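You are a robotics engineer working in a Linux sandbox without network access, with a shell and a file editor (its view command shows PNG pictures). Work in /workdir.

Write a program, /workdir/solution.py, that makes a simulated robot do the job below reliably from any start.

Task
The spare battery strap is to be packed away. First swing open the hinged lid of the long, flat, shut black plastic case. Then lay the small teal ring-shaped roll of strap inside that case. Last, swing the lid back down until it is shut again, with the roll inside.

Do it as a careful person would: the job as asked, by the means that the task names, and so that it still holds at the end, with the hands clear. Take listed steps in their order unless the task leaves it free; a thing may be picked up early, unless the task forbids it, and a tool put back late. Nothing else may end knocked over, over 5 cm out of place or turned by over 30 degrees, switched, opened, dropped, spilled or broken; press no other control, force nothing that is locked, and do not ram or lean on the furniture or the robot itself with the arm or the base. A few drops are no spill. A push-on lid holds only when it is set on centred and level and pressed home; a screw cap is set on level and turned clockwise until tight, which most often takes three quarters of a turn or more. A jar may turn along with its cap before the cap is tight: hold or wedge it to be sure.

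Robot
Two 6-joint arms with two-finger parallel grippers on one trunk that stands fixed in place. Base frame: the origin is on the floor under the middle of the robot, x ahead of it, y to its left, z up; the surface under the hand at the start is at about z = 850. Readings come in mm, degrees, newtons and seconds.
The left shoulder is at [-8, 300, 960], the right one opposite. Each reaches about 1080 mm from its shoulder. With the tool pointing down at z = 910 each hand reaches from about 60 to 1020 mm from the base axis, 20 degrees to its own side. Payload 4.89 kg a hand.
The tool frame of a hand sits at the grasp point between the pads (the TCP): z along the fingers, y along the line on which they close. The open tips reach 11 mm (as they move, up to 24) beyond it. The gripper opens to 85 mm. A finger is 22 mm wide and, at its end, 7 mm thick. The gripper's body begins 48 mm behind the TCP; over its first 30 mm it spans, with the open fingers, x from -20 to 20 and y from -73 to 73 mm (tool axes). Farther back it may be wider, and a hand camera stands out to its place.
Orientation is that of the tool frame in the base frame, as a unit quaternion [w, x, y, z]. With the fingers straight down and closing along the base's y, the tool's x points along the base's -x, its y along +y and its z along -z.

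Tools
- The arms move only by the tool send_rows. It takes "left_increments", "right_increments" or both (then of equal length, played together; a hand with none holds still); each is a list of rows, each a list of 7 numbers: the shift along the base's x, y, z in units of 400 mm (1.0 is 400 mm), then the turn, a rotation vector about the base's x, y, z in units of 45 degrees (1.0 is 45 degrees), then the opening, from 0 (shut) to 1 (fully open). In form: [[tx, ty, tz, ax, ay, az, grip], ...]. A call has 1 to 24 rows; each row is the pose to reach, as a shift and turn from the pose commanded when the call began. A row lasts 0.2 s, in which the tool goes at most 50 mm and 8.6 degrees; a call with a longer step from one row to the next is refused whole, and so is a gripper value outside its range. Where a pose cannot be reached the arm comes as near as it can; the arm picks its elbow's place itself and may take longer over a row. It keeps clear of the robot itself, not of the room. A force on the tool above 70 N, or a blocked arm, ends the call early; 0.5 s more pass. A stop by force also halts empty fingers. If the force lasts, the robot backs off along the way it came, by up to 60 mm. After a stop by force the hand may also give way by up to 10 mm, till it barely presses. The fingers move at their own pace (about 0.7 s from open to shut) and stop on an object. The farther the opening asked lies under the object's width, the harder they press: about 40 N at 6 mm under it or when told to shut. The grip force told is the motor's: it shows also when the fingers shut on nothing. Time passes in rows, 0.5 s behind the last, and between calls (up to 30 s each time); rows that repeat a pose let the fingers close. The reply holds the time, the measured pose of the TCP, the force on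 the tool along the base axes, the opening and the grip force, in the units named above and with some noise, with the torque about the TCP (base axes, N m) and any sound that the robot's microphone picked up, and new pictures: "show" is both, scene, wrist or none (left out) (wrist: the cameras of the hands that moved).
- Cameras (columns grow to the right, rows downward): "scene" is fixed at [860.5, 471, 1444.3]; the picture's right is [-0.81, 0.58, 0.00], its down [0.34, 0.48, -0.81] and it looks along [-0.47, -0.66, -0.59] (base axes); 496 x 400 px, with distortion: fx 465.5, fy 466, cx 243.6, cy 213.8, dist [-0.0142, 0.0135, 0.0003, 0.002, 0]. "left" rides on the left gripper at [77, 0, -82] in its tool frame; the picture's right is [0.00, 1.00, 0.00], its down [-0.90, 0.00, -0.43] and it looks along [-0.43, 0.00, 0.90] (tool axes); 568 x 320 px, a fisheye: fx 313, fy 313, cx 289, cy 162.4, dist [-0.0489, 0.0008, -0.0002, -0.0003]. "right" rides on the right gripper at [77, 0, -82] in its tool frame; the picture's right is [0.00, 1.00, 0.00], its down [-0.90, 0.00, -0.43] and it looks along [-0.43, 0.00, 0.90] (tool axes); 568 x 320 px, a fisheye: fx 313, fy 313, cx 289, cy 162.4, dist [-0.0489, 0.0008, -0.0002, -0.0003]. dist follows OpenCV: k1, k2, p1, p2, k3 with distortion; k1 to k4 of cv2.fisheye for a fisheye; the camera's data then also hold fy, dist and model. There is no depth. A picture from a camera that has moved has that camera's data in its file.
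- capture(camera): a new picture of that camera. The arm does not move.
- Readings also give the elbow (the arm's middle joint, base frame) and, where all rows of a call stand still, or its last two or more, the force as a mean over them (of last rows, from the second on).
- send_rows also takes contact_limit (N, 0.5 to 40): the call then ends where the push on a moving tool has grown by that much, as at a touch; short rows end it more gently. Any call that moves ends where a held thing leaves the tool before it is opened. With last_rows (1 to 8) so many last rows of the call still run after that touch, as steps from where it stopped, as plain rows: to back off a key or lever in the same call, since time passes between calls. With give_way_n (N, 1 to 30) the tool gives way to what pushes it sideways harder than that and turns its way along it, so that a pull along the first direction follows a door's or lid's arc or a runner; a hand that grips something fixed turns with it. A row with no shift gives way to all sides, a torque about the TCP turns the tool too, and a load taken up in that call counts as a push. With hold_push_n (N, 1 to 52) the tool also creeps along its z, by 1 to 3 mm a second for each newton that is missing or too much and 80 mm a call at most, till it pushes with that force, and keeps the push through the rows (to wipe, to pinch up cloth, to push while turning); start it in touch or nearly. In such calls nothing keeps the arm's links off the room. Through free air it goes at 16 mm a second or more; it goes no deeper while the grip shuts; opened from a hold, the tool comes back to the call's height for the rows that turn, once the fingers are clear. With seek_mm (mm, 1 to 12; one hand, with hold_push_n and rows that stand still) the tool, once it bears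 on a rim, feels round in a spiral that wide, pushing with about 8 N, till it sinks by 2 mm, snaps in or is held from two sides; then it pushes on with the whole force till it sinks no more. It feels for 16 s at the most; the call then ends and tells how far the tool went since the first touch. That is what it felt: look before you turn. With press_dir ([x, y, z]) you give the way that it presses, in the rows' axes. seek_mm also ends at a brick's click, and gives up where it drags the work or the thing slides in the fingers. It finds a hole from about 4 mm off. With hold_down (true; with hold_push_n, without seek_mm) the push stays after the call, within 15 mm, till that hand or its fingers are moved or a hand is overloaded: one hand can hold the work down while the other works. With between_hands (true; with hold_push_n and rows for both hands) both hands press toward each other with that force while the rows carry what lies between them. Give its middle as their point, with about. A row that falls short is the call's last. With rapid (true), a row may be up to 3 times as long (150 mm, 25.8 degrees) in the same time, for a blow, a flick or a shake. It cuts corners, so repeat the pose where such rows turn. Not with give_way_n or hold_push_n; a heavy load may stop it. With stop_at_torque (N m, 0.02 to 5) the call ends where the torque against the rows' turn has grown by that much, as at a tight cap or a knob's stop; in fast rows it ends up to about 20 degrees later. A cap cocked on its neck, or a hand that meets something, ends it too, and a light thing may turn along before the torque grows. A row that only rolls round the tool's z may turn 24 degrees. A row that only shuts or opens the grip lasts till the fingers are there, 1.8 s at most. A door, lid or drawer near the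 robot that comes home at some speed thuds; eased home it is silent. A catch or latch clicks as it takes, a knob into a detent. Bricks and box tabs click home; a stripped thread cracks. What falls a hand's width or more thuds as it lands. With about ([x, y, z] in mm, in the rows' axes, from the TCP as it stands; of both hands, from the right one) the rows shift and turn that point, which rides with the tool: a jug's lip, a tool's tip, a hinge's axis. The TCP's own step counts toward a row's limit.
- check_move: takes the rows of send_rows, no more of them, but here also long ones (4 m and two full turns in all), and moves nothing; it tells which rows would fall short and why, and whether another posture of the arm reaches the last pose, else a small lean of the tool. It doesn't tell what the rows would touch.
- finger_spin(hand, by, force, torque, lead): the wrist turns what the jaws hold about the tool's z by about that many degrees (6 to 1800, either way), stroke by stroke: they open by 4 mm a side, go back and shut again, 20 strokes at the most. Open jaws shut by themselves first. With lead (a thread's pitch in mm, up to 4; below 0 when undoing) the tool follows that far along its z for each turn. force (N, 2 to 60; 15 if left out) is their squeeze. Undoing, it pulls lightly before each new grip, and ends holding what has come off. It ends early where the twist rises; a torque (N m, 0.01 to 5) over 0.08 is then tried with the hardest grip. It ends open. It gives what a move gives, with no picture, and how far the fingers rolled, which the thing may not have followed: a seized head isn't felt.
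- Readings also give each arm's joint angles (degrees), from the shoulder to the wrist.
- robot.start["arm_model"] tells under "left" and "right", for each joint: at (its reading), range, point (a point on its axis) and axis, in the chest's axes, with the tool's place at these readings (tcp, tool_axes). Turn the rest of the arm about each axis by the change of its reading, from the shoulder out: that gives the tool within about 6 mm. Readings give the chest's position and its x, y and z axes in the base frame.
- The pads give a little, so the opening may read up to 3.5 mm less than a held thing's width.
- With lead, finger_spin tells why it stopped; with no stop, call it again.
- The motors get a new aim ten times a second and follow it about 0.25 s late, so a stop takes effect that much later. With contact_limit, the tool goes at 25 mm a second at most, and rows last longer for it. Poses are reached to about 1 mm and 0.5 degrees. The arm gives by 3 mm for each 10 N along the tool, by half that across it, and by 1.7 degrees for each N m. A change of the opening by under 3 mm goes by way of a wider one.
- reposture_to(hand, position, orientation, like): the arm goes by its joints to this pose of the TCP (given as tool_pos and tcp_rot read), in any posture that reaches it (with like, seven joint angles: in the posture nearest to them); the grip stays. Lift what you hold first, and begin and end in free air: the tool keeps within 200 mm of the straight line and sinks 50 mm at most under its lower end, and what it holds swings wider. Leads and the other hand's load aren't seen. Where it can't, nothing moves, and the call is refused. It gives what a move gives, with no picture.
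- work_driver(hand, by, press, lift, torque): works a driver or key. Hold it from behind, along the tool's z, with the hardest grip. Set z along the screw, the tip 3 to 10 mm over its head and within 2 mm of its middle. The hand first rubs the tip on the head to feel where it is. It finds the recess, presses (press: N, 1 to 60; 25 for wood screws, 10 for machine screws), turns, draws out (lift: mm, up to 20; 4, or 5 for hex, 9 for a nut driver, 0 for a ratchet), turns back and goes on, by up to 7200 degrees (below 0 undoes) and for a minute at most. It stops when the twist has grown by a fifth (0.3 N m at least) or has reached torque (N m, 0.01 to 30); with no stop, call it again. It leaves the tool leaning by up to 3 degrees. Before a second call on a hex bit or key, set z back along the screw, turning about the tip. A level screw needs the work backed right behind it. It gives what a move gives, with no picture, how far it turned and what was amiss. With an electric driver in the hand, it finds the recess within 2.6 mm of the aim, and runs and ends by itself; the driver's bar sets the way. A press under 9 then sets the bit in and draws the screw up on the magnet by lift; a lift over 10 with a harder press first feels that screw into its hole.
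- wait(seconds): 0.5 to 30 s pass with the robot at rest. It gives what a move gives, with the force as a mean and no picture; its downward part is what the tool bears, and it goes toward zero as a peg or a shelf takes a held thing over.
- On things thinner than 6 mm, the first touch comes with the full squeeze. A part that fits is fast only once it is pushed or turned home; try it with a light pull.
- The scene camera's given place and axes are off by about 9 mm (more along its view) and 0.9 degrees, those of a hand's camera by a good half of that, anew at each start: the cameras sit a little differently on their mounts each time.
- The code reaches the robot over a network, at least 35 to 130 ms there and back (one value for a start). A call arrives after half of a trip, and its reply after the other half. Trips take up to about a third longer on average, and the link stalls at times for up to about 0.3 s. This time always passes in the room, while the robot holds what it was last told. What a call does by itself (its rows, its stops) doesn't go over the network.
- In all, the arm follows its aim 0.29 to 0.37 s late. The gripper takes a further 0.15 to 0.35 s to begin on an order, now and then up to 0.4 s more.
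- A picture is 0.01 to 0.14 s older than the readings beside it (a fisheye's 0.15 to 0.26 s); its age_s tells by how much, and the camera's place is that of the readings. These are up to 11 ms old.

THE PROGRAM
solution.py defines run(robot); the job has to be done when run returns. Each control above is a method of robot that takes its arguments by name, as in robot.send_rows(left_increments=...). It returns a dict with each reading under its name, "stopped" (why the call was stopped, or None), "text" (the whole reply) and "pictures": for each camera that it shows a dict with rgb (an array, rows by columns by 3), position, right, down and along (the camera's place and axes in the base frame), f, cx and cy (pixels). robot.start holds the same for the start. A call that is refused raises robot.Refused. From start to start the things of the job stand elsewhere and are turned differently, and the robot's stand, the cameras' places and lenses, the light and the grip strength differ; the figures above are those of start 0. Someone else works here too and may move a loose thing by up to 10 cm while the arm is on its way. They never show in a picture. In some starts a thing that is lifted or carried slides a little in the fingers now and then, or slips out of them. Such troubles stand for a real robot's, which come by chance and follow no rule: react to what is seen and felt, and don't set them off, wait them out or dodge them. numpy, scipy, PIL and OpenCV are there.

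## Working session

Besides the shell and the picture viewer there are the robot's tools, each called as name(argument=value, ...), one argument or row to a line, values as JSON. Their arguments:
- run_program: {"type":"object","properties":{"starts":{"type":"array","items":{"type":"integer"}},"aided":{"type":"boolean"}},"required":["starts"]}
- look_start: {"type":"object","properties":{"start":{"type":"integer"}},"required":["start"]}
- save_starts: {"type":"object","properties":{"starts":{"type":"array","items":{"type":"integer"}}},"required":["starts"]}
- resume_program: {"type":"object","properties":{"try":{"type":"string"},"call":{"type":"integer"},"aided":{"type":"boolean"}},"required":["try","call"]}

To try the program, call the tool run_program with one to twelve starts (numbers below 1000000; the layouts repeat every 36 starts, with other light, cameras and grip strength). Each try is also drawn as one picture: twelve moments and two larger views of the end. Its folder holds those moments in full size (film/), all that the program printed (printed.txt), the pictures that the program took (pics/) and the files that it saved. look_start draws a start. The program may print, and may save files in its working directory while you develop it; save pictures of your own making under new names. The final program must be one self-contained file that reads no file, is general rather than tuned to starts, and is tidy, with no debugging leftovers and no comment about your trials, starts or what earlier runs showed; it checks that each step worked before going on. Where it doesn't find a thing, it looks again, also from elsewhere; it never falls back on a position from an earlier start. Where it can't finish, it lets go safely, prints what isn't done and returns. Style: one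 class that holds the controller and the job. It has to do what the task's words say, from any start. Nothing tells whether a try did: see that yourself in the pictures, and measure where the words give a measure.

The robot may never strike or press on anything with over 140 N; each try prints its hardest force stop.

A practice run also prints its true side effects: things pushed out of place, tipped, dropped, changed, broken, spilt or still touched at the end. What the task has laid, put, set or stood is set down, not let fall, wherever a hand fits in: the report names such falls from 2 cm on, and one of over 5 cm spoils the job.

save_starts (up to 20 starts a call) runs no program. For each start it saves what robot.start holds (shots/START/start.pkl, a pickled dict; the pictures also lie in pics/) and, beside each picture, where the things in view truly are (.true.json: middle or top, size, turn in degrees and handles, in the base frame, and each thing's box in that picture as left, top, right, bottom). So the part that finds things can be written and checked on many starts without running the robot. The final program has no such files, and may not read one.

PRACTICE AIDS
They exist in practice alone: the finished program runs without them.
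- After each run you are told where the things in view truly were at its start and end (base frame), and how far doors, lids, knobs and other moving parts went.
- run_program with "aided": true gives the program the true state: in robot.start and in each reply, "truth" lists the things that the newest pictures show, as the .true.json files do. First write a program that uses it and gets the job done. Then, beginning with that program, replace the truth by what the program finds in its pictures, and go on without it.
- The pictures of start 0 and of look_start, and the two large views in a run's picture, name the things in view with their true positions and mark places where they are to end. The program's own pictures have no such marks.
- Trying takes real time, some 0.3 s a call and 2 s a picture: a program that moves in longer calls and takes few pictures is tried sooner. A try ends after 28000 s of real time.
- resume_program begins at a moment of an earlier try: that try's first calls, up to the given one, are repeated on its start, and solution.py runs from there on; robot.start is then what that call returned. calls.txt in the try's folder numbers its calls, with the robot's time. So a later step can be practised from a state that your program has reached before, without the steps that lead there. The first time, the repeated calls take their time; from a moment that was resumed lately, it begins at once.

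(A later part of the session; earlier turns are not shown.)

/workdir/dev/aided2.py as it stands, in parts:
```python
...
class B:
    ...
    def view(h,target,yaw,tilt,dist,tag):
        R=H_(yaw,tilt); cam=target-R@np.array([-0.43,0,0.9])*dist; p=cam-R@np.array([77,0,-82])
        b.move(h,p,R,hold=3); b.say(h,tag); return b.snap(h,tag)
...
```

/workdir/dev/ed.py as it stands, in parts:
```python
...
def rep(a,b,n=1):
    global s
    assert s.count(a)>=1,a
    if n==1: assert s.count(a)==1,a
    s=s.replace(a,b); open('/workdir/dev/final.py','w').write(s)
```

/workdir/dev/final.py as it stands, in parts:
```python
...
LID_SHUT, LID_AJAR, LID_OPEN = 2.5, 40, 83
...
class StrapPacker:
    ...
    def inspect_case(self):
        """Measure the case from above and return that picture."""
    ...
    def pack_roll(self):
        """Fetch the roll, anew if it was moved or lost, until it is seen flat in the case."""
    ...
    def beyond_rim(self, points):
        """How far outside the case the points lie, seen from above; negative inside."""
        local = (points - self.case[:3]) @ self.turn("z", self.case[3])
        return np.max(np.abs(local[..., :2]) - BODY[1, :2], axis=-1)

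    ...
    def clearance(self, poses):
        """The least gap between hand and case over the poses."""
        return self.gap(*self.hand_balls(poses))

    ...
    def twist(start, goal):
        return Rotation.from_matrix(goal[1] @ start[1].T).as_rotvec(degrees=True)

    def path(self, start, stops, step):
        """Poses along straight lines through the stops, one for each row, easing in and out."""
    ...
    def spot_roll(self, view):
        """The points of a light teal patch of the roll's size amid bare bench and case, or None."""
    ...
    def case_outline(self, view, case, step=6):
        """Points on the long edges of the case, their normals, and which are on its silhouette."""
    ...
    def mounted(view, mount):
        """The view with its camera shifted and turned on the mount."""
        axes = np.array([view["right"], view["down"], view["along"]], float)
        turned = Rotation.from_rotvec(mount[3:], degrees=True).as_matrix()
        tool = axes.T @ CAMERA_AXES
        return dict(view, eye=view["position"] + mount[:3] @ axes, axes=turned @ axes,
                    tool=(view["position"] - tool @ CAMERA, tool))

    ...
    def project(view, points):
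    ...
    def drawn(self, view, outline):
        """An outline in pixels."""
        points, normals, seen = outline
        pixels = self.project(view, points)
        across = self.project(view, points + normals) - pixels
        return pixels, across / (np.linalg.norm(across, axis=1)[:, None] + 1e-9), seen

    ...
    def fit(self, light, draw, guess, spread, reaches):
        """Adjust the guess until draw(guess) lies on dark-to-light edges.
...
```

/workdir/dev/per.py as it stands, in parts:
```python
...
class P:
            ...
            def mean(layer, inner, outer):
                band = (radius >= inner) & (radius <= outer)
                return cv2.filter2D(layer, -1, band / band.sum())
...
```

```bash
cd /workdir; wc dev/final.py; cat dev/mk.sh; sed -n 1,420p dev/final.py
```

```text
  739  4319 37604 dev/final.py
cd /workdir; if [ "$1" = final ]; then cp dev/final.py solution.py; else cat dev/final.py dev/debug_tail.py > solution.py; fi; python3 -c "import solution"; rm -rf __pycache__
"""Open the black case, lay the teal roll of strap inside and shut the lid again.

Lengths are in mm and angles in degrees. A pose is (position, rotation matrix), a box is
(low corner, high corner) and the state of the case is (x, y, z, yaw, lid angle).
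"""
from itertools import product

import cv2
import numpy as np
from scipy.ndimage import map_coordinates
from scipy.spatial.transform import Rotation

SIDE = {"left": 1, "right": -1}
BENCH = 850.0           # rough height of the bench
WORK_AREA = (620, 0)    # middle of the part of the bench that the arms reach
LOOKOUT = (400, 200, BENCH + 270)  # where the left hand rests, mirrored for the right one
HOVER = 85              # the empty hand crosses this far above its grasp, under hanging things
CARRY = 46              # the roll travels this high, just over the wall of the case
FAIR_MATCH, GOOD_MATCH = 0.62, 0.76  # share of the case's outline that meets edges in a picture
IN_SIGHT, LIES_FLAT = 0.25, 0.45     # how much the roll looks like a level ring

# The case: origin on the bench under its middle, x toward the hinge, z up.
BODY = np.array([[-59, -135, 0.5], [59, 135, 34]])
FLOOR = 4
WALLS = np.array([[[-59, -135, 0], [-53, 135, 34]], [[53, -135, 0], [59, 135, 34]],
                  [[-59, -135, 0], [59, -128, 34]], [[-59, 128, 0], [59, 135, 34]]])
HINGE = np.array([59, 0, 37])
# The lid and its tab: origin on the hinge.
LID = np.array([[-117.5, -134.5, -2], [-0.5, 134.5, 3.3]])
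TAB = np.array([[-127.5, -20, -2.5], [-117.5, 20, 2.5]])
LID_SHUT, LID_AJAR, LID_OPEN = 2.5, 40, 83
TAB_WIDTH = 40
ROLL_WIDTH, ROLL_HEIGHT, ROLL_MIDDLE, STRAP_RADIUS = 38, 12, 7, 17.5

# The hand in tool axes. FINGER and FINGER_BALLS count y from the face of the pad.
FULL_WIDTH = 85
CAMERA = np.array([77, 0, -82])
CAMERA_AXES = np.array([[0, 1, 0], [-0.9026, 0, -0.4305], [-0.4305, 0, 0.9026]])
PAD_EDGES = np.array([[[-6.5, 43.2, 11], [6.5, 43.2, 11]], [[-11, 43.2, 6], [-11, 43.2, -16]],
                      [[9.4, 44.2, 9.4], [9.4, 48.2, 9.4]]])
PAD_MIDDLE = np.array([0, 46, -5])
FINGER = np.array([[[-13, -2, -30], [13, 16, 13]], [[-18, -2, -70], [18, 36, -22]]])
FINGER_BALLS = np.array([[-6, 3, 17, 5], [6, 3, 17, 5], [-6, 4, 6, 6], [6, 4, 6, 6],
                         [0, 8, -7, 12], [0, 12, -30, 20]])
HAND_BALLS = np.array([[0, -50, -50, 22], [0, 50, -50, 22], [0, 0, -68, 24], [-38, 0, -100, 22],
                       [80, 0, -101, 30]] + [[0, 0, z, 46] for z in range(-115, -280, -30)])
TIP_RADIUS = 4.5
TIP_CORNER = np.array([6.5, 0, 19.5])   # centre of a rounded corner of the shut fingertips


class StrapPacker:
    """One hand works the lid, the other one fetches the roll."""

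    def __init__(self, robot):
        self.robot = robot
        self.reading = robot.start
        self.pose = {hand: self.measured(hand) for hand in SIDE}
        self.opening = dict.fromkeys(SIDE, FULL_WIDTH)
        self.mount = dict.fromkeys((*SIDE, "scene"), np.zeros(6))
        self.mount_match = dict.fromkeys(SIDE, 0.5)
        self.brightest = {}
        self.bench_views = []
        self.opener, self.carrier = "right", "left"
        self.case = None
        self.bench_error = 0.0  # how far above its seen height the bench was felt
        self.packed = False

    # ------------------------------------------------------------------ the job

    def run(self):
        try:
            self.survey()
            self.work()
            print("Done: the roll lies in the case and the lid is shut.")
        except (RuntimeError, self.robot.Refused) as trouble:
            left = "shutting the lid" if self.packed else "packing the roll and shutting the lid"
            print(f"Not done: {left} ({trouble}).")
            for hand in SIDE:
                try:
                    self.let_go(hand)
                except (RuntimeError, self.robot.Refused) as further:
                    print(f"The {hand} hand could not withdraw ({further}).")

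    def survey(self):
        """Calibrate the hand cameras, find the case and give the lid to the nearer hand."""
        for hand in SIDE:
            for _ in self.look_around(hand):
                if self.mount_match[hand] > 0.85:
                    break
        self.find_case()
        if self.case[1] > 0:
            self.opener, self.carrier = "left", "right"
        self.rest(self.carrier)

    def work(self):
        """Look at the case after every step and take the step that its state calls for."""
        pressed_home = False
        for _ in range(14):
            patch = self.spot_roll(self.inspect_case())
            lid = self.case[4]
            if lid >= LID_OPEN if patch is None else 0 < self.beyond_rim(patch.mean(0)) < 150:
                self.packed = False
            if self.packed and pressed_home and lid < LID_SHUT:
                return
            if self.packed:
                pressed_home = self.push_lid_shut()
            elif lid < LID_AJAR:
                self.lift_lid_by_tab()
            elif lid < LID_OPEN:
                self.push_lid_open()
            else:
                self.pack_roll()
        raise RuntimeError("a step failed too often")

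    def inspect_case(self):
        """Measure the case from above and return that picture."""
        for _ in range(3):
            before = self.case
            self.opening[self.opener] = FULL_WIDTH
            self.travel(self.opener, self.viewpoint(0, 10, 330))
            view = self.look(self.opener)
            if not self.track_case(view):
                self.find_case()
            elif np.linalg.norm(self.case[:2] - before[:2]) < 40:
                return view
        raise RuntimeError("the case could not be measured")

    def lift_lid_by_tab(self):
        """Pinch the tab by its ends and swing the lid a good half of the way."""
        hand, before = self.opener, self.case
        self.travel(hand, self.tab_pose(self.case[4], (-15, 0, 45)))
        if not self.track_case(self.look(hand)) or np.abs(self.case - before).max() > 12:
            return
        lid = self.case[4]
        self.grip(hand, TAB_WIDTH + 14)
        if self.move(hand, self.tab_pose(lid, (-15, 0, 0)), self.tab_pose(lid),
                     step=5, contact_limit=4):
            self.grip(hand, TAB_WIDTH - 5)
            if self.holds(hand, TAB_WIDTH):
                self.move(hand, *[self.tab_pose(angle) for angle in np.linspace(lid, 52, 13)])
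                self.case[4] = np.linalg.norm(self.twist(self.tab_pose(0), self.pose[hand]))
        self.grip(hand, TAB_WIDTH + 14)
        position, axes = self.pose[hand]
        self.travel(hand, (position - 35 * axes[:, 2], axes))

    def push_lid_open(self):
        """Reach under the half open lid with shut fingers and swing it upright."""
        hand, first, last = self.opener, self.case[4] - 10, 89
        self.grip(hand, 0)
        self.travel(hand, self.push_pose(-1, min(first, 50), 170))
        if self.move(hand, self.push_pose(-1, min(first, 50), 108), step=5, contact_limit=4):
            arc = [self.push_pose(-1, angle, 108) for angle in np.linspace(first, last, 21)]
            self.move(hand, *arc, step=7, contact_limit=8)
            self.case[4] = last
        position, axes = self.pose[hand]
        self.travel(hand, (position - 60 * axes[:, 2], axes))

    def push_lid_shut(self):
        """Swing the lid down from behind and ease it home; tell whether it was felt to seat."""
        hand, first = self.opener, max(self.case[4], 0) + 12
        self.grip(hand, 0)
        behind = self.push_pose(1, first, 100)
        self.travel(hand, self.raised(behind, 90), self.raised(behind, 40))
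        arc = [self.push_pose(1, angle, 100) for angle in np.linspace(first, 5, 20)]
        seated = False
        if self.move(hand, behind, step=5, contact_limit=5):
            self.travel(hand, *arc[:-3])
            home = self.push_pose(1, 0, 100)
            if (self.move(hand, *arc[-3:], step=3, contact_limit=8)
                    and not self.move(hand, self.raised(home, -8), step=0.5, contact_limit=7)):
                seated = abs(self.pose[hand][0][2] - home[0][2] - self.bench_error) < 6
            self.case[4] = 0
        self.travel(hand, self.raised(self.pose[hand], 50))
        return seated

    def pack_roll(self):
        """Fetch the roll, anew if it was moved or lost, until it is seen flat in the case."""
        hand = self.carrier
        self.travel(self.opener, self.viewpoint(45 * SIDE[hand], 20, 480))
        for _ in range(16):
            place = self.find_roll()
            self.cross(hand, self.raised(self.pose_over(place), HOVER - ROLL_WIDTH))
            view = self.look(hand)
            roll, match = self.fit_ring(view, place)
            self.packed = match > LIES_FLAT and self.beyond_rim(roll) < -ROLL_WIDTH / 2
            if self.packed:
                self.rest(hand)
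                return
            grasp, tilt = self.choose_grasp(roll)
            if match < LIES_FLAT or self.beyond_rim(roll) < 10 or self.clearance([grasp]) < 2.5:
                self.stroke_roll(view, place)
            elif self.pick_roll(roll, grasp):
                self.lay_roll(tilt)
            self.let_go(hand)
        raise RuntimeError("the roll could not be brought into the case")

    def stroke_roll(self, view, place):
        """Draw a roll that stands, leans or is hemmed in out flat, with the shut fingertips."""
        hand, patch = self.carrier, self.spot_roll(view)
        if patch is None or np.linalg.norm(patch.mean(0) - place) > 50:
            return
        middle = patch.mean(0)
        ways = [self.turn("z", angle)[:, 0] for angle in range(0, 360, 10)]
        room = np.array([min(self.gap(middle + 30 * way, 0), 45) for way in ways])
        breadth = np.std(patch @ np.transpose(ways), axis=0)
        way = ways[np.argmax(room - 2.5 * breadth)]
        top = self.raised(self.pose_over(middle), self.bench_error)
        self.grip(hand, 0)
        self.cross(hand, self.raised(top, HOVER - ROLL_WIDTH))
        self.move(hand, self.raised(top, 16), step=5, contact_limit=3)
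        for _ in range(6):
            depth = self.pose[hand][0][2] - top[0][2] + 28
            touched = not self.move(hand, self.raised(self.pose[hand], -depth),
                                    step=1.2, contact_limit=2)
            position, axes = self.raised(self.pose[hand], -1 if touched else 0)
            self.move(hand, (position, axes), (position + 6 * way, axes), step=3, contact_limit=10)
        self.travel(hand, self.raised(self.pose[hand], 50))

    def pick_roll(self, roll, grasp):
        """Grip the roll across its outside and lift it; tell whether it is held."""
        hand = self.carrier
        self.opening[hand] = ROLL_WIDTH + 20
        self.cross(hand, self.raised(grasp, HOVER))
        height = self.touch_down(hand, self.raised(grasp, -2))
        if height > 10:
            return False
        self.travel(hand, self.raised(self.pose[hand], 4))
        between, match = self.fit_ring(self.look(hand), roll)
        if match < IN_SIGHT or np.linalg.norm(between - roll) > 8:
            return False
        self.bench_error = height
        self.grip(hand, 0)
        if self.holds(hand, ROLL_WIDTH):
            self.move(hand, self.raised(self.pose[hand], CARRY), step=12)
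        return self.holds(hand, ROLL_WIDTH)

    def lay_roll(self, tilt):
        """Carry the held roll over the wall and release it once it rests on the case's floor."""
        hand, height = self.carrier, self.pose[self.carrier][0][2]
        for _ in range(3):
            self.track_case(self.look(self.opener))
            goal = self.laying_pose(tilt)
            above = self.raised(goal, height - goal[0][2])
            self.move(hand, *self.route(hand, above), step=25)
            if self.reading["stopped"] or not self.holds(hand, ROLL_WIDTH):
                return
            if self.touch_down(hand, self.raised(above, FLOOR - CARRY)) < 20:
                self.grip(hand, ROLL_WIDTH + 20)
                return
            self.move(hand, above, step=12)

    def let_go(self, hand):
        """Set down what is still held, open the fingers and rise clear."""
        if self.opening[hand] == FULL_WIDTH:
            return
        if self.opening[hand] == 0 and self.reading[f"{hand}_grip_width"] > 5:
            self.move(hand, self.raised(self.pose[hand], -CARRY - 5), step=2, contact_limit=3)
        self.grip(hand, ROLL_WIDTH + 20)
        pose = self.pose[hand]
        self.travel(hand, self.raised(pose, max(self.cruise_height() - pose[0][2], 10)))
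        self.grip(hand, FULL_WIDTH)

    # ------------------------------------------------------------------ poses and ways

    @staticmethod
    def turn(axis, angle):
        return Rotation.from_euler(axis, angle, degrees=True).as_matrix()

    @staticmethod
    def raised(pose, height):
        return pose[0] + [0, 0, height], pose[1]

    def hand_axes(self, yaw, tilt):
        """Fingers down, leaning ahead by tilt and closing level, across the heading yaw."""
        return self.turn("z", yaw) @ self.turn("y", 180 - tilt)

    def parts(self, case):
        """Body, lid and tab as (origin, axes, box)."""
        origin, axes = np.array(case[:3]), self.turn("z", case[3])
        hinge, swung = origin + axes @ HINGE, axes @ self.turn("y", case[4])
        return [(origin, axes, BODY), (hinge, swung, LID), (hinge, swung, TAB)]

    def beyond_rim(self, points):
        """How far outside the case the points lie, seen from above; negative inside."""
        local = (points - self.case[:3]) @ self.turn("z", self.case[3])
        return np.max(np.abs(local[..., :2]) - BODY[1, :2], axis=-1)

    def cruise_height(self):
        return self.case[2] + HOVER + 25

    def lookout(self, hand, inward=10):
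        side = SIDE[hand]
        return np.multiply(LOOKOUT, [1, side, 1]), self.hand_axes(-side * inward, 15)

    def viewpoint(self, yaw, tilt, distance):
        """The pose that aims the hand's camera at the case from that distance."""
        origin, axes, _ = self.parts(self.case)[0]
        tool = self.hand_axes(self.case[3] + yaw, tilt)
        return origin + axes @ [40, 0, 60] - tool @ (CAMERA + distance * CAMERA_AXES[2]), tool

    def tab_pose(self, angle, offset=(0, 0, 0)):
        """The pose with the leading corners of the pads beside the tab, at that lid angle."""
        hinge, swung, _ = self.parts([*self.case[:4], angle])[2]
        tool = swung @ self.hand_axes(0, 40)
        return hinge + swung @ np.add([-120.5, 0, 0], offset) - tool @ [-11, 0, 22], tool

    def push_pose(self, face, angle, radius):
        """The pose with the shut fingertips on the lid's outer (1) or inner (-1) face."""
        hinge, swung, _ = self.parts([*self.case[:4], angle])[1]
        tool = self.hand_axes(self.case[3], 0 if face > 0 else 45)
        centre = [-radius, 0, LID[int(face > 0), 2] + face * TIP_RADIUS]
        return hinge + swung @ centre - tool @ (TIP_CORNER * [face, 1, 1]), tool

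    def grasp_pose(self, roll, yaw, tilt):
        """The pose with the lowest part of the pads beside the middle of the roll."""
        tool = self.hand_axes(yaw, tilt)
        return roll - tool @ [8 * np.sin(np.radians(tilt)), 0, 18], tool

    def pose_over(self, place):
        """A clear pose with the fingertips where the top of a roll on edge would be."""
        return self.choose_grasp(np.append(place[:2], self.case[2] + ROLL_MIDDLE + ROLL_WIDTH))[0]

    def laying_pose(self, tilt):
        """The pose that has the roll on the case's floor and leaves the hand the most room."""
        origin, axes, _ = self.parts(self.case)[0]
        spots = [origin + axes @ [x, 50 * SIDE[self.carrier], FLOOR + ROLL_MIDDLE]
                 for x in range(-15, 16, 5)]
        return max((self.grasp_pose(spot, self.case[3], tilt) for spot in spots),
                   key=lambda pose: self.clearance([pose, self.raised(pose, CARRY)]))

    @staticmethod
    def hand_balls(poses):
        """Centres and radii of balls that fill the hand, opened round the roll, at the poses."""
        finger = FINGER_BALLS + [0, ROLL_WIDTH / 2 + 10, 0, 0]
        balls = np.vstack([finger, finger * [1, -1, 1, 1], HAND_BALLS])
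        return np.array([position + balls[:, :3] @ axes.T for position, axes in poses]), balls[:, 3]

    def clearance(self, poses):
        """The least gap between hand and case over the poses."""
        return self.gap(*self.hand_balls(poses))

    def gap(self, centres, radii):
        """The least gap between the balls and the case; the lid gets extra room."""
        body, *lid = self.parts(self.case)
        solids = [(*body[:2], wall, 0) for wall in WALLS] + [(*part, 10) for part in lid]
        gaps = []
        for origin, axes, box, extra in solids:
            local = (centres - origin) @ axes
            gaps.append(np.linalg.norm(local - np.clip(local, *box), axis=-1) - radii - extra)
        return np.min(gaps)

    def clutter(self, pose):
        """How much of the lower hand lies where no picture has seen through to bare bench."""
        centres, radii = self.hand_balls([pose])
        around = np.array([[1, 0, 0], [-1, 0, 0], [0, 1, 0], [0, -1, 0], [0, 0, -0.6]])
        points = (centres[0] + around[:, None] * (radii[:, None] + 3)).reshape(-1, 3)
        free = np.max([self.sample(view["bare"] + view["teal"], self.project(view, points))
                       for view in self.bench_views], axis=0)
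        lowness = np.clip(1 - (points[:, 2] - self.case[2]) / 130, 0, 1)
        return np.sum((free < 0.5) * lowness ** 2)

    def choose_grasp(self, roll):
        """The reachable pose, with its tilt, that keeps best clear of the case and all else."""
        hand, costs = self.carrier, {}
        for yaw, tilt in product(range(-90, 91, 15), (10, 20, 30, 40)):
            pose = self.grasp_pose(roll, yaw, tilt)
            gap = self.clearance([self.raised(pose, up) for up in (0, CARRY, HOVER)])
            change = np.linalg.norm(self.twist(self.pose[hand], pose))
            costs[yaw, tilt] = (self.clutter(pose) + 2 * max(12 - gap, 0)
                                + (tilt / 15) ** 2 + change / 40)
        for yaw, tilt in sorted(costs, key=costs.get):
            pose = self.grasp_pose(roll, yaw, tilt)
            rows = self.rows(hand, [self.raised(pose, HOVER), self.raised(pose, -8)])
            if not self.robot.check_move(**rows).get(f"{hand} hand would fall short"):
                return pose, tilt
        raise RuntimeError("the roll is out of reach")

    def route(self, hand, goal):
        """Stops on a way to the goal: straight, or round the end of the case if need be."""
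        start = self.pose[hand]
        aside = SIDE[hand] * self.turn("z", self.case[3])[:, 1]
        routes = [[goal]]
        for lane in (240, 280):
            routes.append([(position + aside * max(lane - (position - self.case[:3]) @ aside, 0),
                            axes) for position, axes in (start, goal)] + [goal])
        return max(routes, key=lambda stops: min(self.clearance(self.path(start, stops, 10)), 10) // 2)

    # ------------------------------------------------------------------ motion

    def measured(self, hand):
        w, x, y, z = self.reading[f"{hand}_tcp_rot"]
        position = np.array(self.reading[f"{hand}_tool_pos"], float)
        return position, Rotation.from_quat([x, y, z, w]).as_matrix()

    @staticmethod
    def twist(start, goal):
        return Rotation.from_matrix(goal[1] @ start[1].T).as_rotvec(degrees=True)

    def path(self, start, stops, step):
        """Poses along straight lines through the stops, one for each row, easing in and out."""
        poses = []
        for goal in stops:
            shift, twist = goal[0] - start[0], self.twist(start, goal)
            count = int(max(np.linalg.norm(shift) / step, np.linalg.norm(twist) / 8) * np.pi / 2) + 1
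            for part in np.sin(np.linspace(0, np.pi / 2, count + 1)[1:]) ** 2:
                turned = Rotation.from_rotvec(part * twist, degrees=True).as_matrix()
                poses.append((start[0] + part * shift, turned @ start[1]))
            start = goal
        return poses

    def rows(self, hand, poses):
        start, grip = self.pose[hand], self.opening[hand] / FULL_WIDTH
        rows = [[*(pose[0] - start[0]) / 400, *self.twist(start, pose) / 45, grip] for pose in poses]
        return {f"{hand}_increments": np.array(rows).tolist()}

    def move(self, hand, *stops, step=32, **options):
        """Go through the stops and settle; tell whether the hand got there without a stop."""
        poses = self.path(self.pose[hand], stops, step) + [stops[-1]] * 2
        for first in range(0, len(poses), 24):
            batch = poses[first:first + 24]
```

```bash
cd /workdir; sed -n 420,1000p dev/final.py
```

```text
            batch = poses[first:first + 24]
            self.reading = self.robot.send_rows(**self.rows(hand, batch), **options)
            self.pose[hand] = batch[-1]
            if self.reading["stopped"]:
                self.pose = {name: self.measured(name) for name in SIDE}
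                return False
        return True

    def travel(self, hand, *stops):
        """Move through free air, where nothing should stop the hand."""
        if not self.move(hand, *stops):
            raise RuntimeError(f"the {hand} arm was stopped: {self.reading['stopped']}")

    def cross(self, hand, goal):
        """Cross the bench low, so that the arm stays under whatever hangs over it."""
        pose = self.pose[hand]
        excess = pose[0][2] - self.cruise_height()
        if excess > 20:
            self.travel(hand, self.raised(pose, -excess))
        self.travel(hand, *self.route(hand, goal))

    def rest(self, hand, inward=10):
        """Draw the hand back to its lookout and rise only there."""
        goal = self.lookout(hand, inward)
        rise = goal[0][2] - self.pose[hand][0][2]
        if rise > 100 and self.case is not None:
            self.cross(hand, self.raised(goal, -rise))
        self.travel(hand, goal)

    def touch_down(self, hand, expected):
        """Lower the hand until it touches; return how far above the expected pose that was."""
        if self.move(hand, self.raised(expected, 6), step=5, contact_limit=3):
            self.move(hand, self.raised(expected, -7), step=1.2, contact_limit=3)
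        return self.pose[hand][0][2] - expected[0][2]

    def grip(self, hand, width):
        if width != self.opening[hand]:
            self.opening[hand] = width
            self.reading = self.robot.send_rows(**self.rows(hand, [self.pose[hand]]))
            self.pose[hand] = self.measured(hand)

    def holds(self, hand, width):
        return abs(self.reading[f"{hand}_grip_width"] - width) < 3.8

    # ------------------------------------------------------------------ finding things

    def look_around(self, hand):
        """Pictures from where the hand is, then from its lookout, then by the other cameras."""
        yield self.look(hand)
        for inward in (10, 50, -25):
            self.rest(hand, inward)
            yield self.look(hand)
        for camera in self.mount:
            if camera != hand:
                yield self.look(camera)

    def find_case(self):
        """Search the whole bench for the case, which lies with its tab toward the robot."""
        lids = [0] if self.case is None else range(0, 91, 30)
        guesses = [np.array([WORK_AREA[0] + x, WORK_AREA[1] + y, BENCH, 0, 0])
                   for x, y in product((-220, 0, 220), range(-440, 441, 220))]
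        for view in self.look_around(self.opener):
            case, match = self.search_case(view, guesses, range(-75, 76, 15), lids)
            if match > FAIR_MATCH:
                self.case = case
                return
        raise RuntimeError("the case is nowhere to be seen")

    def track_case(self, view):
        """Measure the case anew, searching if it isn't as expected; tell whether it is seen."""
        fits = [self.fit_case(view, self.case)]
        if fits[0][1] < GOOD_MATCH:
            fits.append(self.search_case(view, [self.case], range(-30, 31, 15), range(0, 91, 10)))
            fits += [self.fit_case(view, [*case[:4], lid])
                     for case, lid in product((self.case, fits[1][0]), range(0, 91, 6))]
        case, match = max(fits, key=lambda fit: fit[1])
        if match > FAIR_MATCH:
            self.case = case
        return match > FAIR_MATCH

    def find_roll(self):
        for view in self.look_around(self.carrier):
            patch = self.spot_roll(view)
            if patch is not None:
                return patch.mean(0)
        raise RuntimeError("the roll is nowhere to be seen")

    def spot_roll(self, view):
        """The points of a light teal patch of the roll's size amid bare bench and case, or None."""
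        step, found = 2, []
        points, pixels = self.level_grid(view, WORK_AREA, FLOOR + ROLL_WIDTH / 2, 440, step)
        teal = self.sample(view["teal"], pixels) > 0.5
        count, labels = cv2.connectedComponents(self.grown(teal, 1))
        sizes = np.bincount(labels[teal], minlength=count) * step ** 2
        for label in np.flatnonzero((sizes > 250) & (sizes < 3200)):
            patch = teal & (labels == label)
            border = self.grown(patch, 10) > self.grown(patch, 4)
            light = self.sample(view["light"], pixels[patch]) > 0.75
            clear = ((self.sample(view["bare"], pixels[border]) > 0.5)
                     | self.covered(view, points[border], self.parts(self.case)[:1]))
            shaded = self.beyond_rim(points[patch].mean(0)) < 25
            if (shaded or light.mean() > 0.2) and clear.mean() > 0.75:
                found.append(points[patch])
        return max(found, key=len, default=None)

    def fit_ring(self, view, near):
        """Where near that place the picture is most like the roll lying flat, and how much.

        Teal counts for the match on the roll's silhouette and against it off the silhouette.
        """
        ground = FLOOR + self.bench_error if self.beyond_rim(near) < 0 else 0
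        points, pixels = self.level_grid(view, near, ground + ROLL_MIDDLE, 80, 1)
        teal, cells = self.sample(view["teal"], pixels), np.dstack(np.mgrid[-35:36, -35:36])
        for _ in range(2):
            slope = (near - view["eye"])[:2] / (near - view["eye"])[2]
            off = np.min([np.abs(np.linalg.norm(cells - height * slope, axis=2) - STRAP_RADIUS)
                          for height in np.linspace(-0.5, 0.5, 13) * ROLL_HEIGHT], axis=0)
            match = cv2.filter2D(teal, -1, ((off < 1.5) - 2 * (off > 3.5)) / np.sum(off < 1.5))
            near = points.reshape(-1, 3)[match.argmax()]
        return near, match.max()

    def level_grid(self, view, centre, height, span, step):
        """A grid of points at that height over the bench, and their pixels."""
        x, y = np.mgrid[-span:span + 1:step, -span:span + 1:step]
        points = np.dstack([centre[0] + x, centre[1] + y, np.full(x.shape, self.case[2] + height)])
        return points, self.project(view, points)

    @staticmethod
    def grown(mask, cells):
        return cv2.dilate(np.uint8(mask), np.ones((2 * cells + 1,) * 2))

    def search_case(self, view, guesses, yaws, lids):
        """Slide the case's outline over the picture, coarse to fine, then fit it to the edges."""
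        trials = [np.array([*guess[:3], guess[3] + yaw, lid])
                  for guess, yaw, lid in product(guesses, yaws, lids)]
        for span, step, finer in ((120, 20, 8), (24, 8, 3), (9, 3, 0)):
            grid = np.arange(-span, span + 1, step)
            shifts = np.array(list(product(grid, grid, [0])))
            scores = np.array([self.contrast(view, self.case_outline(view, trial, 16), shifts,
                                             (0.6 * step, 1.5 * step)) for trial in trials])
            which, where = np.unravel_index(scores.argmax(), scores.shape)
            best = trials[which] + [*shifts[where], 0, 0]
            near = np.arange(-2, 3) * finer
            angles = np.unique(np.clip(best[4] + near, min(lids), max(lids)))
            trials = [np.array([*best[:3], best[3] + 0.6 * yaw, lid])
                      for yaw, lid in product(near, angles)]
        return self.fit_case(view, best)

    def fit_case(self, view, guess):
        """The state of the case near the guess that suits the picture best, and how well."""
        case, match = self.fit(view["light"], lambda c: self.drawn(view, self.case_outline(view, c)),
                               guess, (30, 30, 2.5, 10, 10), (8, 5, 3, 2))
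        beyond_stops = max(-2 - case[4], case[4] - 94, 0)
        return case, match - 0.02 * beyond_stops

    def case_outline(self, view, case, step=6):
        """Points on the long edges of the case, their normals, and which are on its silhouette."""
        parts, found = self.parts(case), []
        for (origin, axes, box), axis, i, j in product(parts, (0, 1), (0, 1), (0, 1)):
            corner = np.zeros(3)
            corner[[axis - 2, axis - 1]] = box[i, axis - 2], box[j, axis - 1]
            along = np.arange(box[0, axis] + 9, box[1, axis] - 8, step)
            points = origin + axes @ corner + np.outer(along, axes[:, axis])
            middle = origin + axes @ box.mean(0)
            found.append([points, self.outward(view, points, axes[:, axis], middle)])
        points, normals = np.concatenate(found, axis=1)
        inner = [self.covered(view, points + gap * normals, parts) for gap in (0.3, 2)]
        return points, normals, ~np.any(inner, axis=0)

    def pad_outline(self, view):
        """The same for the pads of the fully open fingers."""
        (position, axes), found = view["tool"], []
        for edge, side in product(PAD_EDGES, (1, -1)):
            first, last, middle = position + np.vstack([edge, PAD_MIDDLE]) * [1, side, 1] @ axes.T
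            points = np.linspace(first, last, 8)
            found.append([points, self.outward(view, points, last - first, middle)])
        points, normals = np.concatenate(found, axis=1)
        return points, normals, np.ones(len(points), bool)

    # ------------------------------------------------------------------ pictures

    def look(self, camera):
        """Take a picture and ready it for measuring, with the hand's own fingers blanked."""
        picture = self.robot.capture(camera=camera)["pictures"][camera]
        if self.opening.get(camera) == FULL_WIDTH:
            self.calibrate(camera, picture)
        view = self.mounted({**picture, **self.layers(picture["rgb"])}, self.mount[camera])
        if camera in SIDE:
            position, axes = view["tool"]
            fingers = np.zeros(view["light"].shape, np.uint8)
            for box, side in product(FINGER + [0, self.opening[camera] / 2, 0], (1, -1)):
                corners = position + np.array(list(product(*box.T))) * [1, side, 1] @ axes.T
                cv2.fillConvexPoly(fingers, cv2.convexHull(np.int32(self.project(view, corners))), 1)
            view["light"][fingers > 0] = view["dark"][fingers > 0] = np.nan
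            view["bare"][fingers > 0] = 0
            self.bench_views.append(view)
        return view

    def calibrate(self, hand, picture):
        """Find how the hand's camera sits on its mount from where the open pads appear.

        The brightest of all its pictures so far shows the pads free of dark things behind them.
        """
        rgb = picture["rgb"]
        self.brightest[hand] = np.maximum(self.brightest.get(hand, rgb), rgb)
        shifts = np.array(list(product(np.arange(-15, 15.1), repeat=3)))
        for image in (self.brightest[hand], rgb):
            if self.mount_match[hand] > 0.95:
                return
            view = self.mounted({**picture, **self.layers(image)}, np.zeros(6))
            pads = self.pad_outline(view)
            shift = shifts[self.contrast(view, pads, -shifts @ view["axes"], (1,)).argmax()]
            mount, match = self.fit(view["light"], lambda m: self.drawn(self.mounted(view, m), pads),
                                    [*shift, 0, 0, 0], (4, 4, 4, 0.35, 0.35, 0.35), (4, 3, 2))
            if match > self.mount_match[hand]:
                self.mount[hand], self.mount_match[hand] = mount, match

    @staticmethod
    def mounted(view, mount):
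        """The view with its camera shifted and turned on the mount."""
        axes = np.array([view["right"], view["down"], view["along"]], float)
        turned = Rotation.from_rotvec(mount[3:], degrees=True).as_matrix()
        tool = axes.T @ CAMERA_AXES
        return dict(view, eye=view["position"] + mount[:3] @ axes, axes=turned @ axes,
                    tool=(view["position"] - tool @ CAMERA, tool))

    @staticmethod
    def layers(rgb):
        """How light, dark, teal and like the bare bench each pixel is."""
        rgb = cv2.GaussianBlur(np.float32(rgb), (0, 0), 0.6)
        red, green, blue = cv2.split(rgb)
        hue, saturation, _ = cv2.split(cv2.cvtColor(rgb, cv2.COLOR_RGB2HSV))
        light = np.sqrt((red + green) / 2 + 10)
        light /= np.percentile(light, 80)
        teal = (green > 1.04 * red + 9) & (blue > 0.55 * green) & (blue < 1.25 * green)
        glare = (red > 240) & (green > 205)
        wood = (np.abs(hue - np.median(hue[(light > 0.8) & ~glare])) < 14) & (saturation > 0.12)
        return {"light": light, "dark": np.clip((0.82 - light) / 0.2, 0, 1),
                "teal": np.float32(teal), "bare": np.float32((light > 0.6) & (wood | glare))}

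    @staticmethod
    def project(view, points):
        local = (points - view["eye"]) @ view["axes"].T
        radius = np.hypot(local[..., 0], local[..., 1]) + 1e-9
        spread, terms = np.arctan2(radius, local[..., 2]), list(view["dist"])
        if view["model"] != "fisheye":
            spread, terms = np.tan(np.minimum(spread, 1.0)), terms[:2]
        scale = spread * np.polyval(terms[::-1] + [1], spread ** 2) / radius
        return local[..., :2] * scale[..., None] * [view["f"], view["fy"]] + [view["cx"], view["cy"]]

    @staticmethod
    def sample(layer, pixels, outside=0.0):
        return map_coordinates(layer, [pixels[..., 1], pixels[..., 0]], order=1, cval=outside)

    @staticmethod
    def outward(view, points, tangent, middle):
        """Directions across an edge and across the line of sight, away from the solid's middle."""
        normals = np.cross(tangent, points - view["eye"])
        sides = np.where(np.sum((points - middle) * normals, axis=1) < 0, -1, 1)
        return normals * (sides / np.linalg.norm(normals, axis=1))[:, None]

    @staticmethod
    def covered(view, points, solids):
        """Which lines of sight through the points meet one of the solids."""
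        hit = np.zeros(len(points), bool)
        for origin, axes, box in solids:
            rays = (points - view["eye"]) @ axes + 1e-9
            reach = (box[:, None] - (view["eye"] - origin) @ axes) / rays
            hit |= np.maximum(reach.min(0).max(1), 0) < reach.max(0).min(1)
        return hit

    def drawn(self, view, outline):
        """An outline in pixels."""
        points, normals, seen = outline
        pixels = self.project(view, points)
        across = self.project(view, points + normals) - pixels
        return pixels, across / (np.linalg.norm(across, axis=1)[:, None] + 1e-9), seen

    def contrast(self, view, outline, shifts, gaps):
        """For each shift of the outline, how much darker the picture is inside it than outside."""
        points, normals, seen = outline
        score = np.zeros(len(shifts))
        for gap in gaps:
            bands = [(points + way * normals)[seen] + shifts[:, None] for way in (-gap, gap)]
            inner, outer = self.sample(view["dark"], self.project(view, np.array(bands)), np.nan)
            score += np.nan_to_num(inner - outer).sum(1) / max(seen.sum(), 1)
        return score

    def fit(self, light, draw, guess, spread, reaches):
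        """Adjust the guess until draw(guess) lies on dark-to-light edges.

        Returns it with the share of the outline that met an edge. A last, hidden value
        takes up how far blur and exposure shift all edges alike.
        """
        prior, stiffness = np.append(guess, 0.0), np.append(spread, 1.0) ** -2
        values = prior
        for reach in reaches:
            pixels, across, outline = draw(values[:-1])
            steps = np.arange(-reach, reach + 0.1, 0.25)
            probes = np.add.outer([-2.5, -1, 1], steps)[..., None, None] * across + pixels
            deep, inner, outer = self.sample(light, probes, np.nan)
            rise = (outer - inner) * (deep < 0.8) * (1 - 0.3 * (steps[:, None] / reach) ** 2)
            seen = outline & np.isfinite(rise[len(steps) // 2])
            rise = np.nan_to_num(rise)
            offset = steps[rise.argmax(0)]
            good = seen & (rise.max(0) > 0.04) & (np.abs(offset) < reach)
            slopes = [np.sum((draw(values[:-1] + nudge)[0] - pixels) * across, axis=1) / 0.01
                      for nudge in 0.01 * np.eye(len(guess))]
            slopes = np.column_stack(slopes + [np.ones(len(pixels))])[good]
            miss = offset[good] - values[-1]
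            for _ in range(4):
                trusted = slopes.T / (1 + (4 * miss / reach) ** 2)
                change = np.linalg.solve(trusted @ slopes + np.diag(stiffness),
                                         trusted @ miss + stiffness * (prior - values))
                values, miss = values + change, miss - slopes @ change
        return values[:-1], np.sum(np.abs(miss) < 1) / max(seen.sum(), 0.8 * outline.sum(), 1)


def run(robot):
    StrapPacker(robot).run()
```

```bash
cd /workdir/dev; cp final.py final_v2.py; awk 'length>100 {print FILENAME":"NR": "length": "$0}' final.py; grep -n dbg final.py; python3 - <<'E'
import re
s=open('final.py').read()
names=set(re.findall(r'\b[A-Z][A-Z_]{2,}\b',s))
for n in sorted(names):
    c=len(re.findall(r'\b'+n+r'\b',s))
    if c<2: print('unused',n)
for n in re.findall(r'def (\w+)',s):
    if len(re.findall(r'\b'+n+r'\b',s))<2: print('unused def',n)
E
python3 -m pyflakes final.py; cat debug_tail.py; cat ed.py
```

```text
final.py:386: 103:         return max(routes, key=lambda stops: min(self.clearance(self.path(start, stops, 10)), 10) // 2)
final.py:404: 101:             count = int(max(np.linalg.norm(shift) / step, np.linalg.norm(twist) / 8) * np.pi / 2) + 1
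final.py:413: 101:         rows = [[*(pose[0] - start[0]) / 400, *self.twist(start, pose) / 45, grip] for pose in poses]
final.py:570: 101:         case, match = self.fit(view["light"], lambda c: self.drawn(view, self.case_outline(view, c)),
final.py:612: 101:                 cv2.fillConvexPoly(fingers, cv2.convexHull(np.int32(self.project(view, corners))), 1)
final.py:632: 101:             mount, match = self.fit(view["light"], lambda m: self.drawn(self.mounted(view, m), pads),
final.py:668: 101:         return local[..., :2] * scale[..., None] * [view["f"], view["fy"]] + [view["cx"], view["cy"]]
unused def __init__


np.set_printoptions(precision=1, suppress=True, linewidth=200)
def _wrap(name, show):
    f = getattr(StrapPacker, name)
    def g(self, *a, **k):
        if show is None: print('>>', name, 't', self.reading['clock'])
        r = f(self, *a, **k)
        if show is not None:
            s = show(self, r, *a, **k)
            if s: print('  ', name, s)
        return r
    setattr(StrapPacker, name, g)
for _n in ('lift_lid_by_tab', 'push_lid_open', 'push_lid_shut', 'pick_roll', 'lay_roll', 'find_case', 'stroke_roll'):
    if hasattr(StrapPacker, _n): _wrap(_n, None)
_F = []
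_wrap('fit_case', lambda s, r, *a: _F.append(r))
def _tc(s, r, v):
    b = max(_F, key=lambda f: f[1]); o = max([f for f in _F if abs(f[0][4] - b[0][4]) > 8] or [b], key=lambda f: f[1]); _F.clear()
    return f'{r} {s.case} q={b[1]:.2f} other {o[0][4]:.0f} {o[1]:.2f}'
_wrap('track_case', _tc)
_wrap('find_case', lambda s, r: f'{s.case} {_F[-1][1]:.2f}' + (_F.clear() or ''))
_wrap('calibrate', lambda s, r, h, p: f'{h} {s.mount[h]} {s.mount_match[h]:.2f}' if s.__dict__.setdefault('_m', {}).get(h) != s._m.setdefault((h, 0), 0) + s.mount_match[h] and not s._m.update({h: s.mount_match[h]}) else '')
_wrap('fit_ring', lambda s, r, *a: f'{r[0]} {r[1]:.2f}')
_wrap('spot_roll', lambda s, r, *a: f'{r if r is None else (r.mean(0), len(r) * 4)}')
_wrap('choose_grasp', lambda s, r, roll: f'({np.degrees(np.arctan2(-r[0][1][0, 1], r[0][1][1, 1])):.0f}, {r[1]}) clutter {s.clutter(r[0]):.1f} gap {s.clearance([r[0]]):.0f}')
_wrap('touch_down', lambda s, r, h, e: f'{r:.1f} at {s.measured(h)[0]}')
_wrap('route', lambda s, r, h, g: f'{len(r)} gap {s.clearance(s.path(s.measured(h), r, 10)):.0f}')
_wrap('grip', lambda s, r, h, w: f"{h} {w} -> {s.reading[h + '_grip_width']} {s.reading[h + '_grasp_force']}N {s.reading.get('heard') or ''} {s.reading['stopped'] or ''}")
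def _mv(s, r, h, *stops, **k):
    e = np.linalg.norm(s.measured(h)[0] - stops[-1][0]); F = np.array(s.reading[h + '_wrist_force'])
    if not r or e > 1.5 or np.linalg.norm(F) > 3 or s.reading.get('heard'):
        return f"{h} {s.measured(h)[0]} err {e:.1f} F {F} w {s.reading[h + '_grip_width']} {s.reading.get('heard') or ''} {(s.reading['stopped'] or '')[:110]}"
_wrap('move', _mv)
def run(robot):
    StrapPacker(robot).run()
    print(' ' * 3000)
s=open('/workdir/dev/final.py').read()
def rep(a,b,n=1):
    global s
    assert s.count(a)>=1,a
    if n==1: assert s.count(a)==1,a
    s=s.replace(a,b); open('/workdir/dev/final.py','w').write(s)
python3.13: No module named pyflakes
```

```bash
cd /workdir/dev; cmp final.py final_v2.py && echo same; python3 - <<'E'
from ed import rep
rep('''            patch = self.spot_roll(self.inspect_case())
            lid = self.case[4]
            if lid >= LID_OPEN if patch is None else 0 < self.beyond_rim(patch.mean(0)) < 150:
                self.packed = False
            if self.packed and pressed_home''','''            view = self.inspect_case()
            if self.packed:
                self.confirm_packed(view)
            lid = self.case[4]
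            if self.packed and pressed_home''')
rep('''    def lift_lid_by_tab(self):''','''    def confirm_packed(self, view):
        """Make sure that the roll has not left the case since it was laid there."""
        patch = self.spot_roll(view)
        if patch is not None:
            self.packed = not 0 < self.beyond_rim(patch.mean(0)) < 150
        elif self.case[4] >= LID_OPEN:
            self.packed = False
            self.pack_roll()

    def lift_lid_by_tab(self):''')
rep('''        return max(routes, key=lambda stops: min(self.clearance(self.path(start, stops, 10)), 10) // 2)
''','''        gaps = [self.clearance(self.path(start, stops, 10)) for stops in routes]
        return routes[np.argmax(np.minimum(gaps, 10) // 2)]
''')
rep('''            count = int(max(np.linalg.norm(shift) / step, np.linalg.norm(twist) / 8) * np.pi / 2) + 1
''','''            steps = max(np.linalg.norm(shift) / step, np.linalg.norm(twist) / 8)
            count = int(steps * np.pi / 2) + 1
''')
rep('''        rows = [[*(pose[0] - start[0]) / 400, *self.twist(start, pose) / 45, grip] for pose in poses]
''','''        rows = [[*(pose[0] - start[0]) / 400, *self.twist(start, pose) / 45, grip]
                for pose in poses]
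''')
rep('''        case, match = self.fit(view["light"], lambda c: self.drawn(view, self.case_outline(view, c)),
                               guess,''','''        case, match = self.fit(view["light"],
                               lambda state: self.drawn(view, self.case_outline(view, state)),
                               guess,''')
rep('''                cv2.fillConvexPoly(fingers, cv2.convexHull(np.int32(self.project(view, corners))), 1)
''','''                hull = cv2.convexHull(np.int32(self.project(view, corners)))
                cv2.fillConvexPoly(fingers, hull, 1)
''')
rep('''            mount, match = self.fit(view["light"], lambda m: self.drawn(self.mounted(view, m), pads),
''','''            mount, match = self.fit(view["light"],
                                    lambda seat: self.drawn(self.mounted(view, seat), pads),
''')
rep('''        return local[..., :2] * scale[..., None] * [view["f"], view["fy"]] + [view["cx"], view["cy"]]
''','''        flat = local[..., :2] * scale[..., None]
        return flat * [view["f"], view["fy"]] + [view["cx"], view["cy"]]
''')
rep('trials','candidates',n=0)
E
grep -n "trial" final.py; awk 'length>100 {print FILENAME":"NR": "length": "$0}' final.py
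```

```text
same
570:            scores = np.array([self.contrast(view, self.case_outline(view, trial, 16), shifts,
571:                                             (0.6 * step, 1.5 * step)) for trial in candidates])
```

```bash
cd /workdir/dev; python3 - <<'E'
from ed import rep
rep('candidates','states',n=0)
rep('view, trial, 16','view, state, 16')
rep('for trial in states','for state in states')
E
sed -n 562,582p final.py; cd ..; bash dev/mk.sh
```

```text
    def search_case(self, view, guesses, yaws, lids):
        """Slide the case's outline over the picture, coarse to fine, then fit it to the edges."""
        states = [np.array([*guess[:3], guess[3] + yaw, lid])
                  for guess, yaw, lid in product(guesses, yaws, lids)]
        for span, step, finer in ((120, 20, 8), (24, 8, 3), (9, 3, 0)):
            grid = np.arange(-span, span + 1, step)
            shifts = np.array(list(product(grid, grid, [0])))
            scores = np.array([self.contrast(view, self.case_outline(view, state, 16), shifts,
                                             (0.6 * step, 1.5 * step)) for state in states])
            which, where = np.unravel_index(scores.argmax(), scores.shape)
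            best = states[which] + [*shifts[where], 0, 0]
            near = np.arange(-2, 3) * finer
            angles = np.unique(np.clip(best[4] + near, min(lids), max(lids)))
            states = [np.array([*best[:3], best[3] + 0.6 * yaw, lid])
                      for yaw, lid in product(near, angles)]
        return self.fit_case(view, best)

    def fit_case(self, view, guess):
        """The state of the case near the guess that suits the picture best, and how well."""
        case, match = self.fit(view["light"],
```

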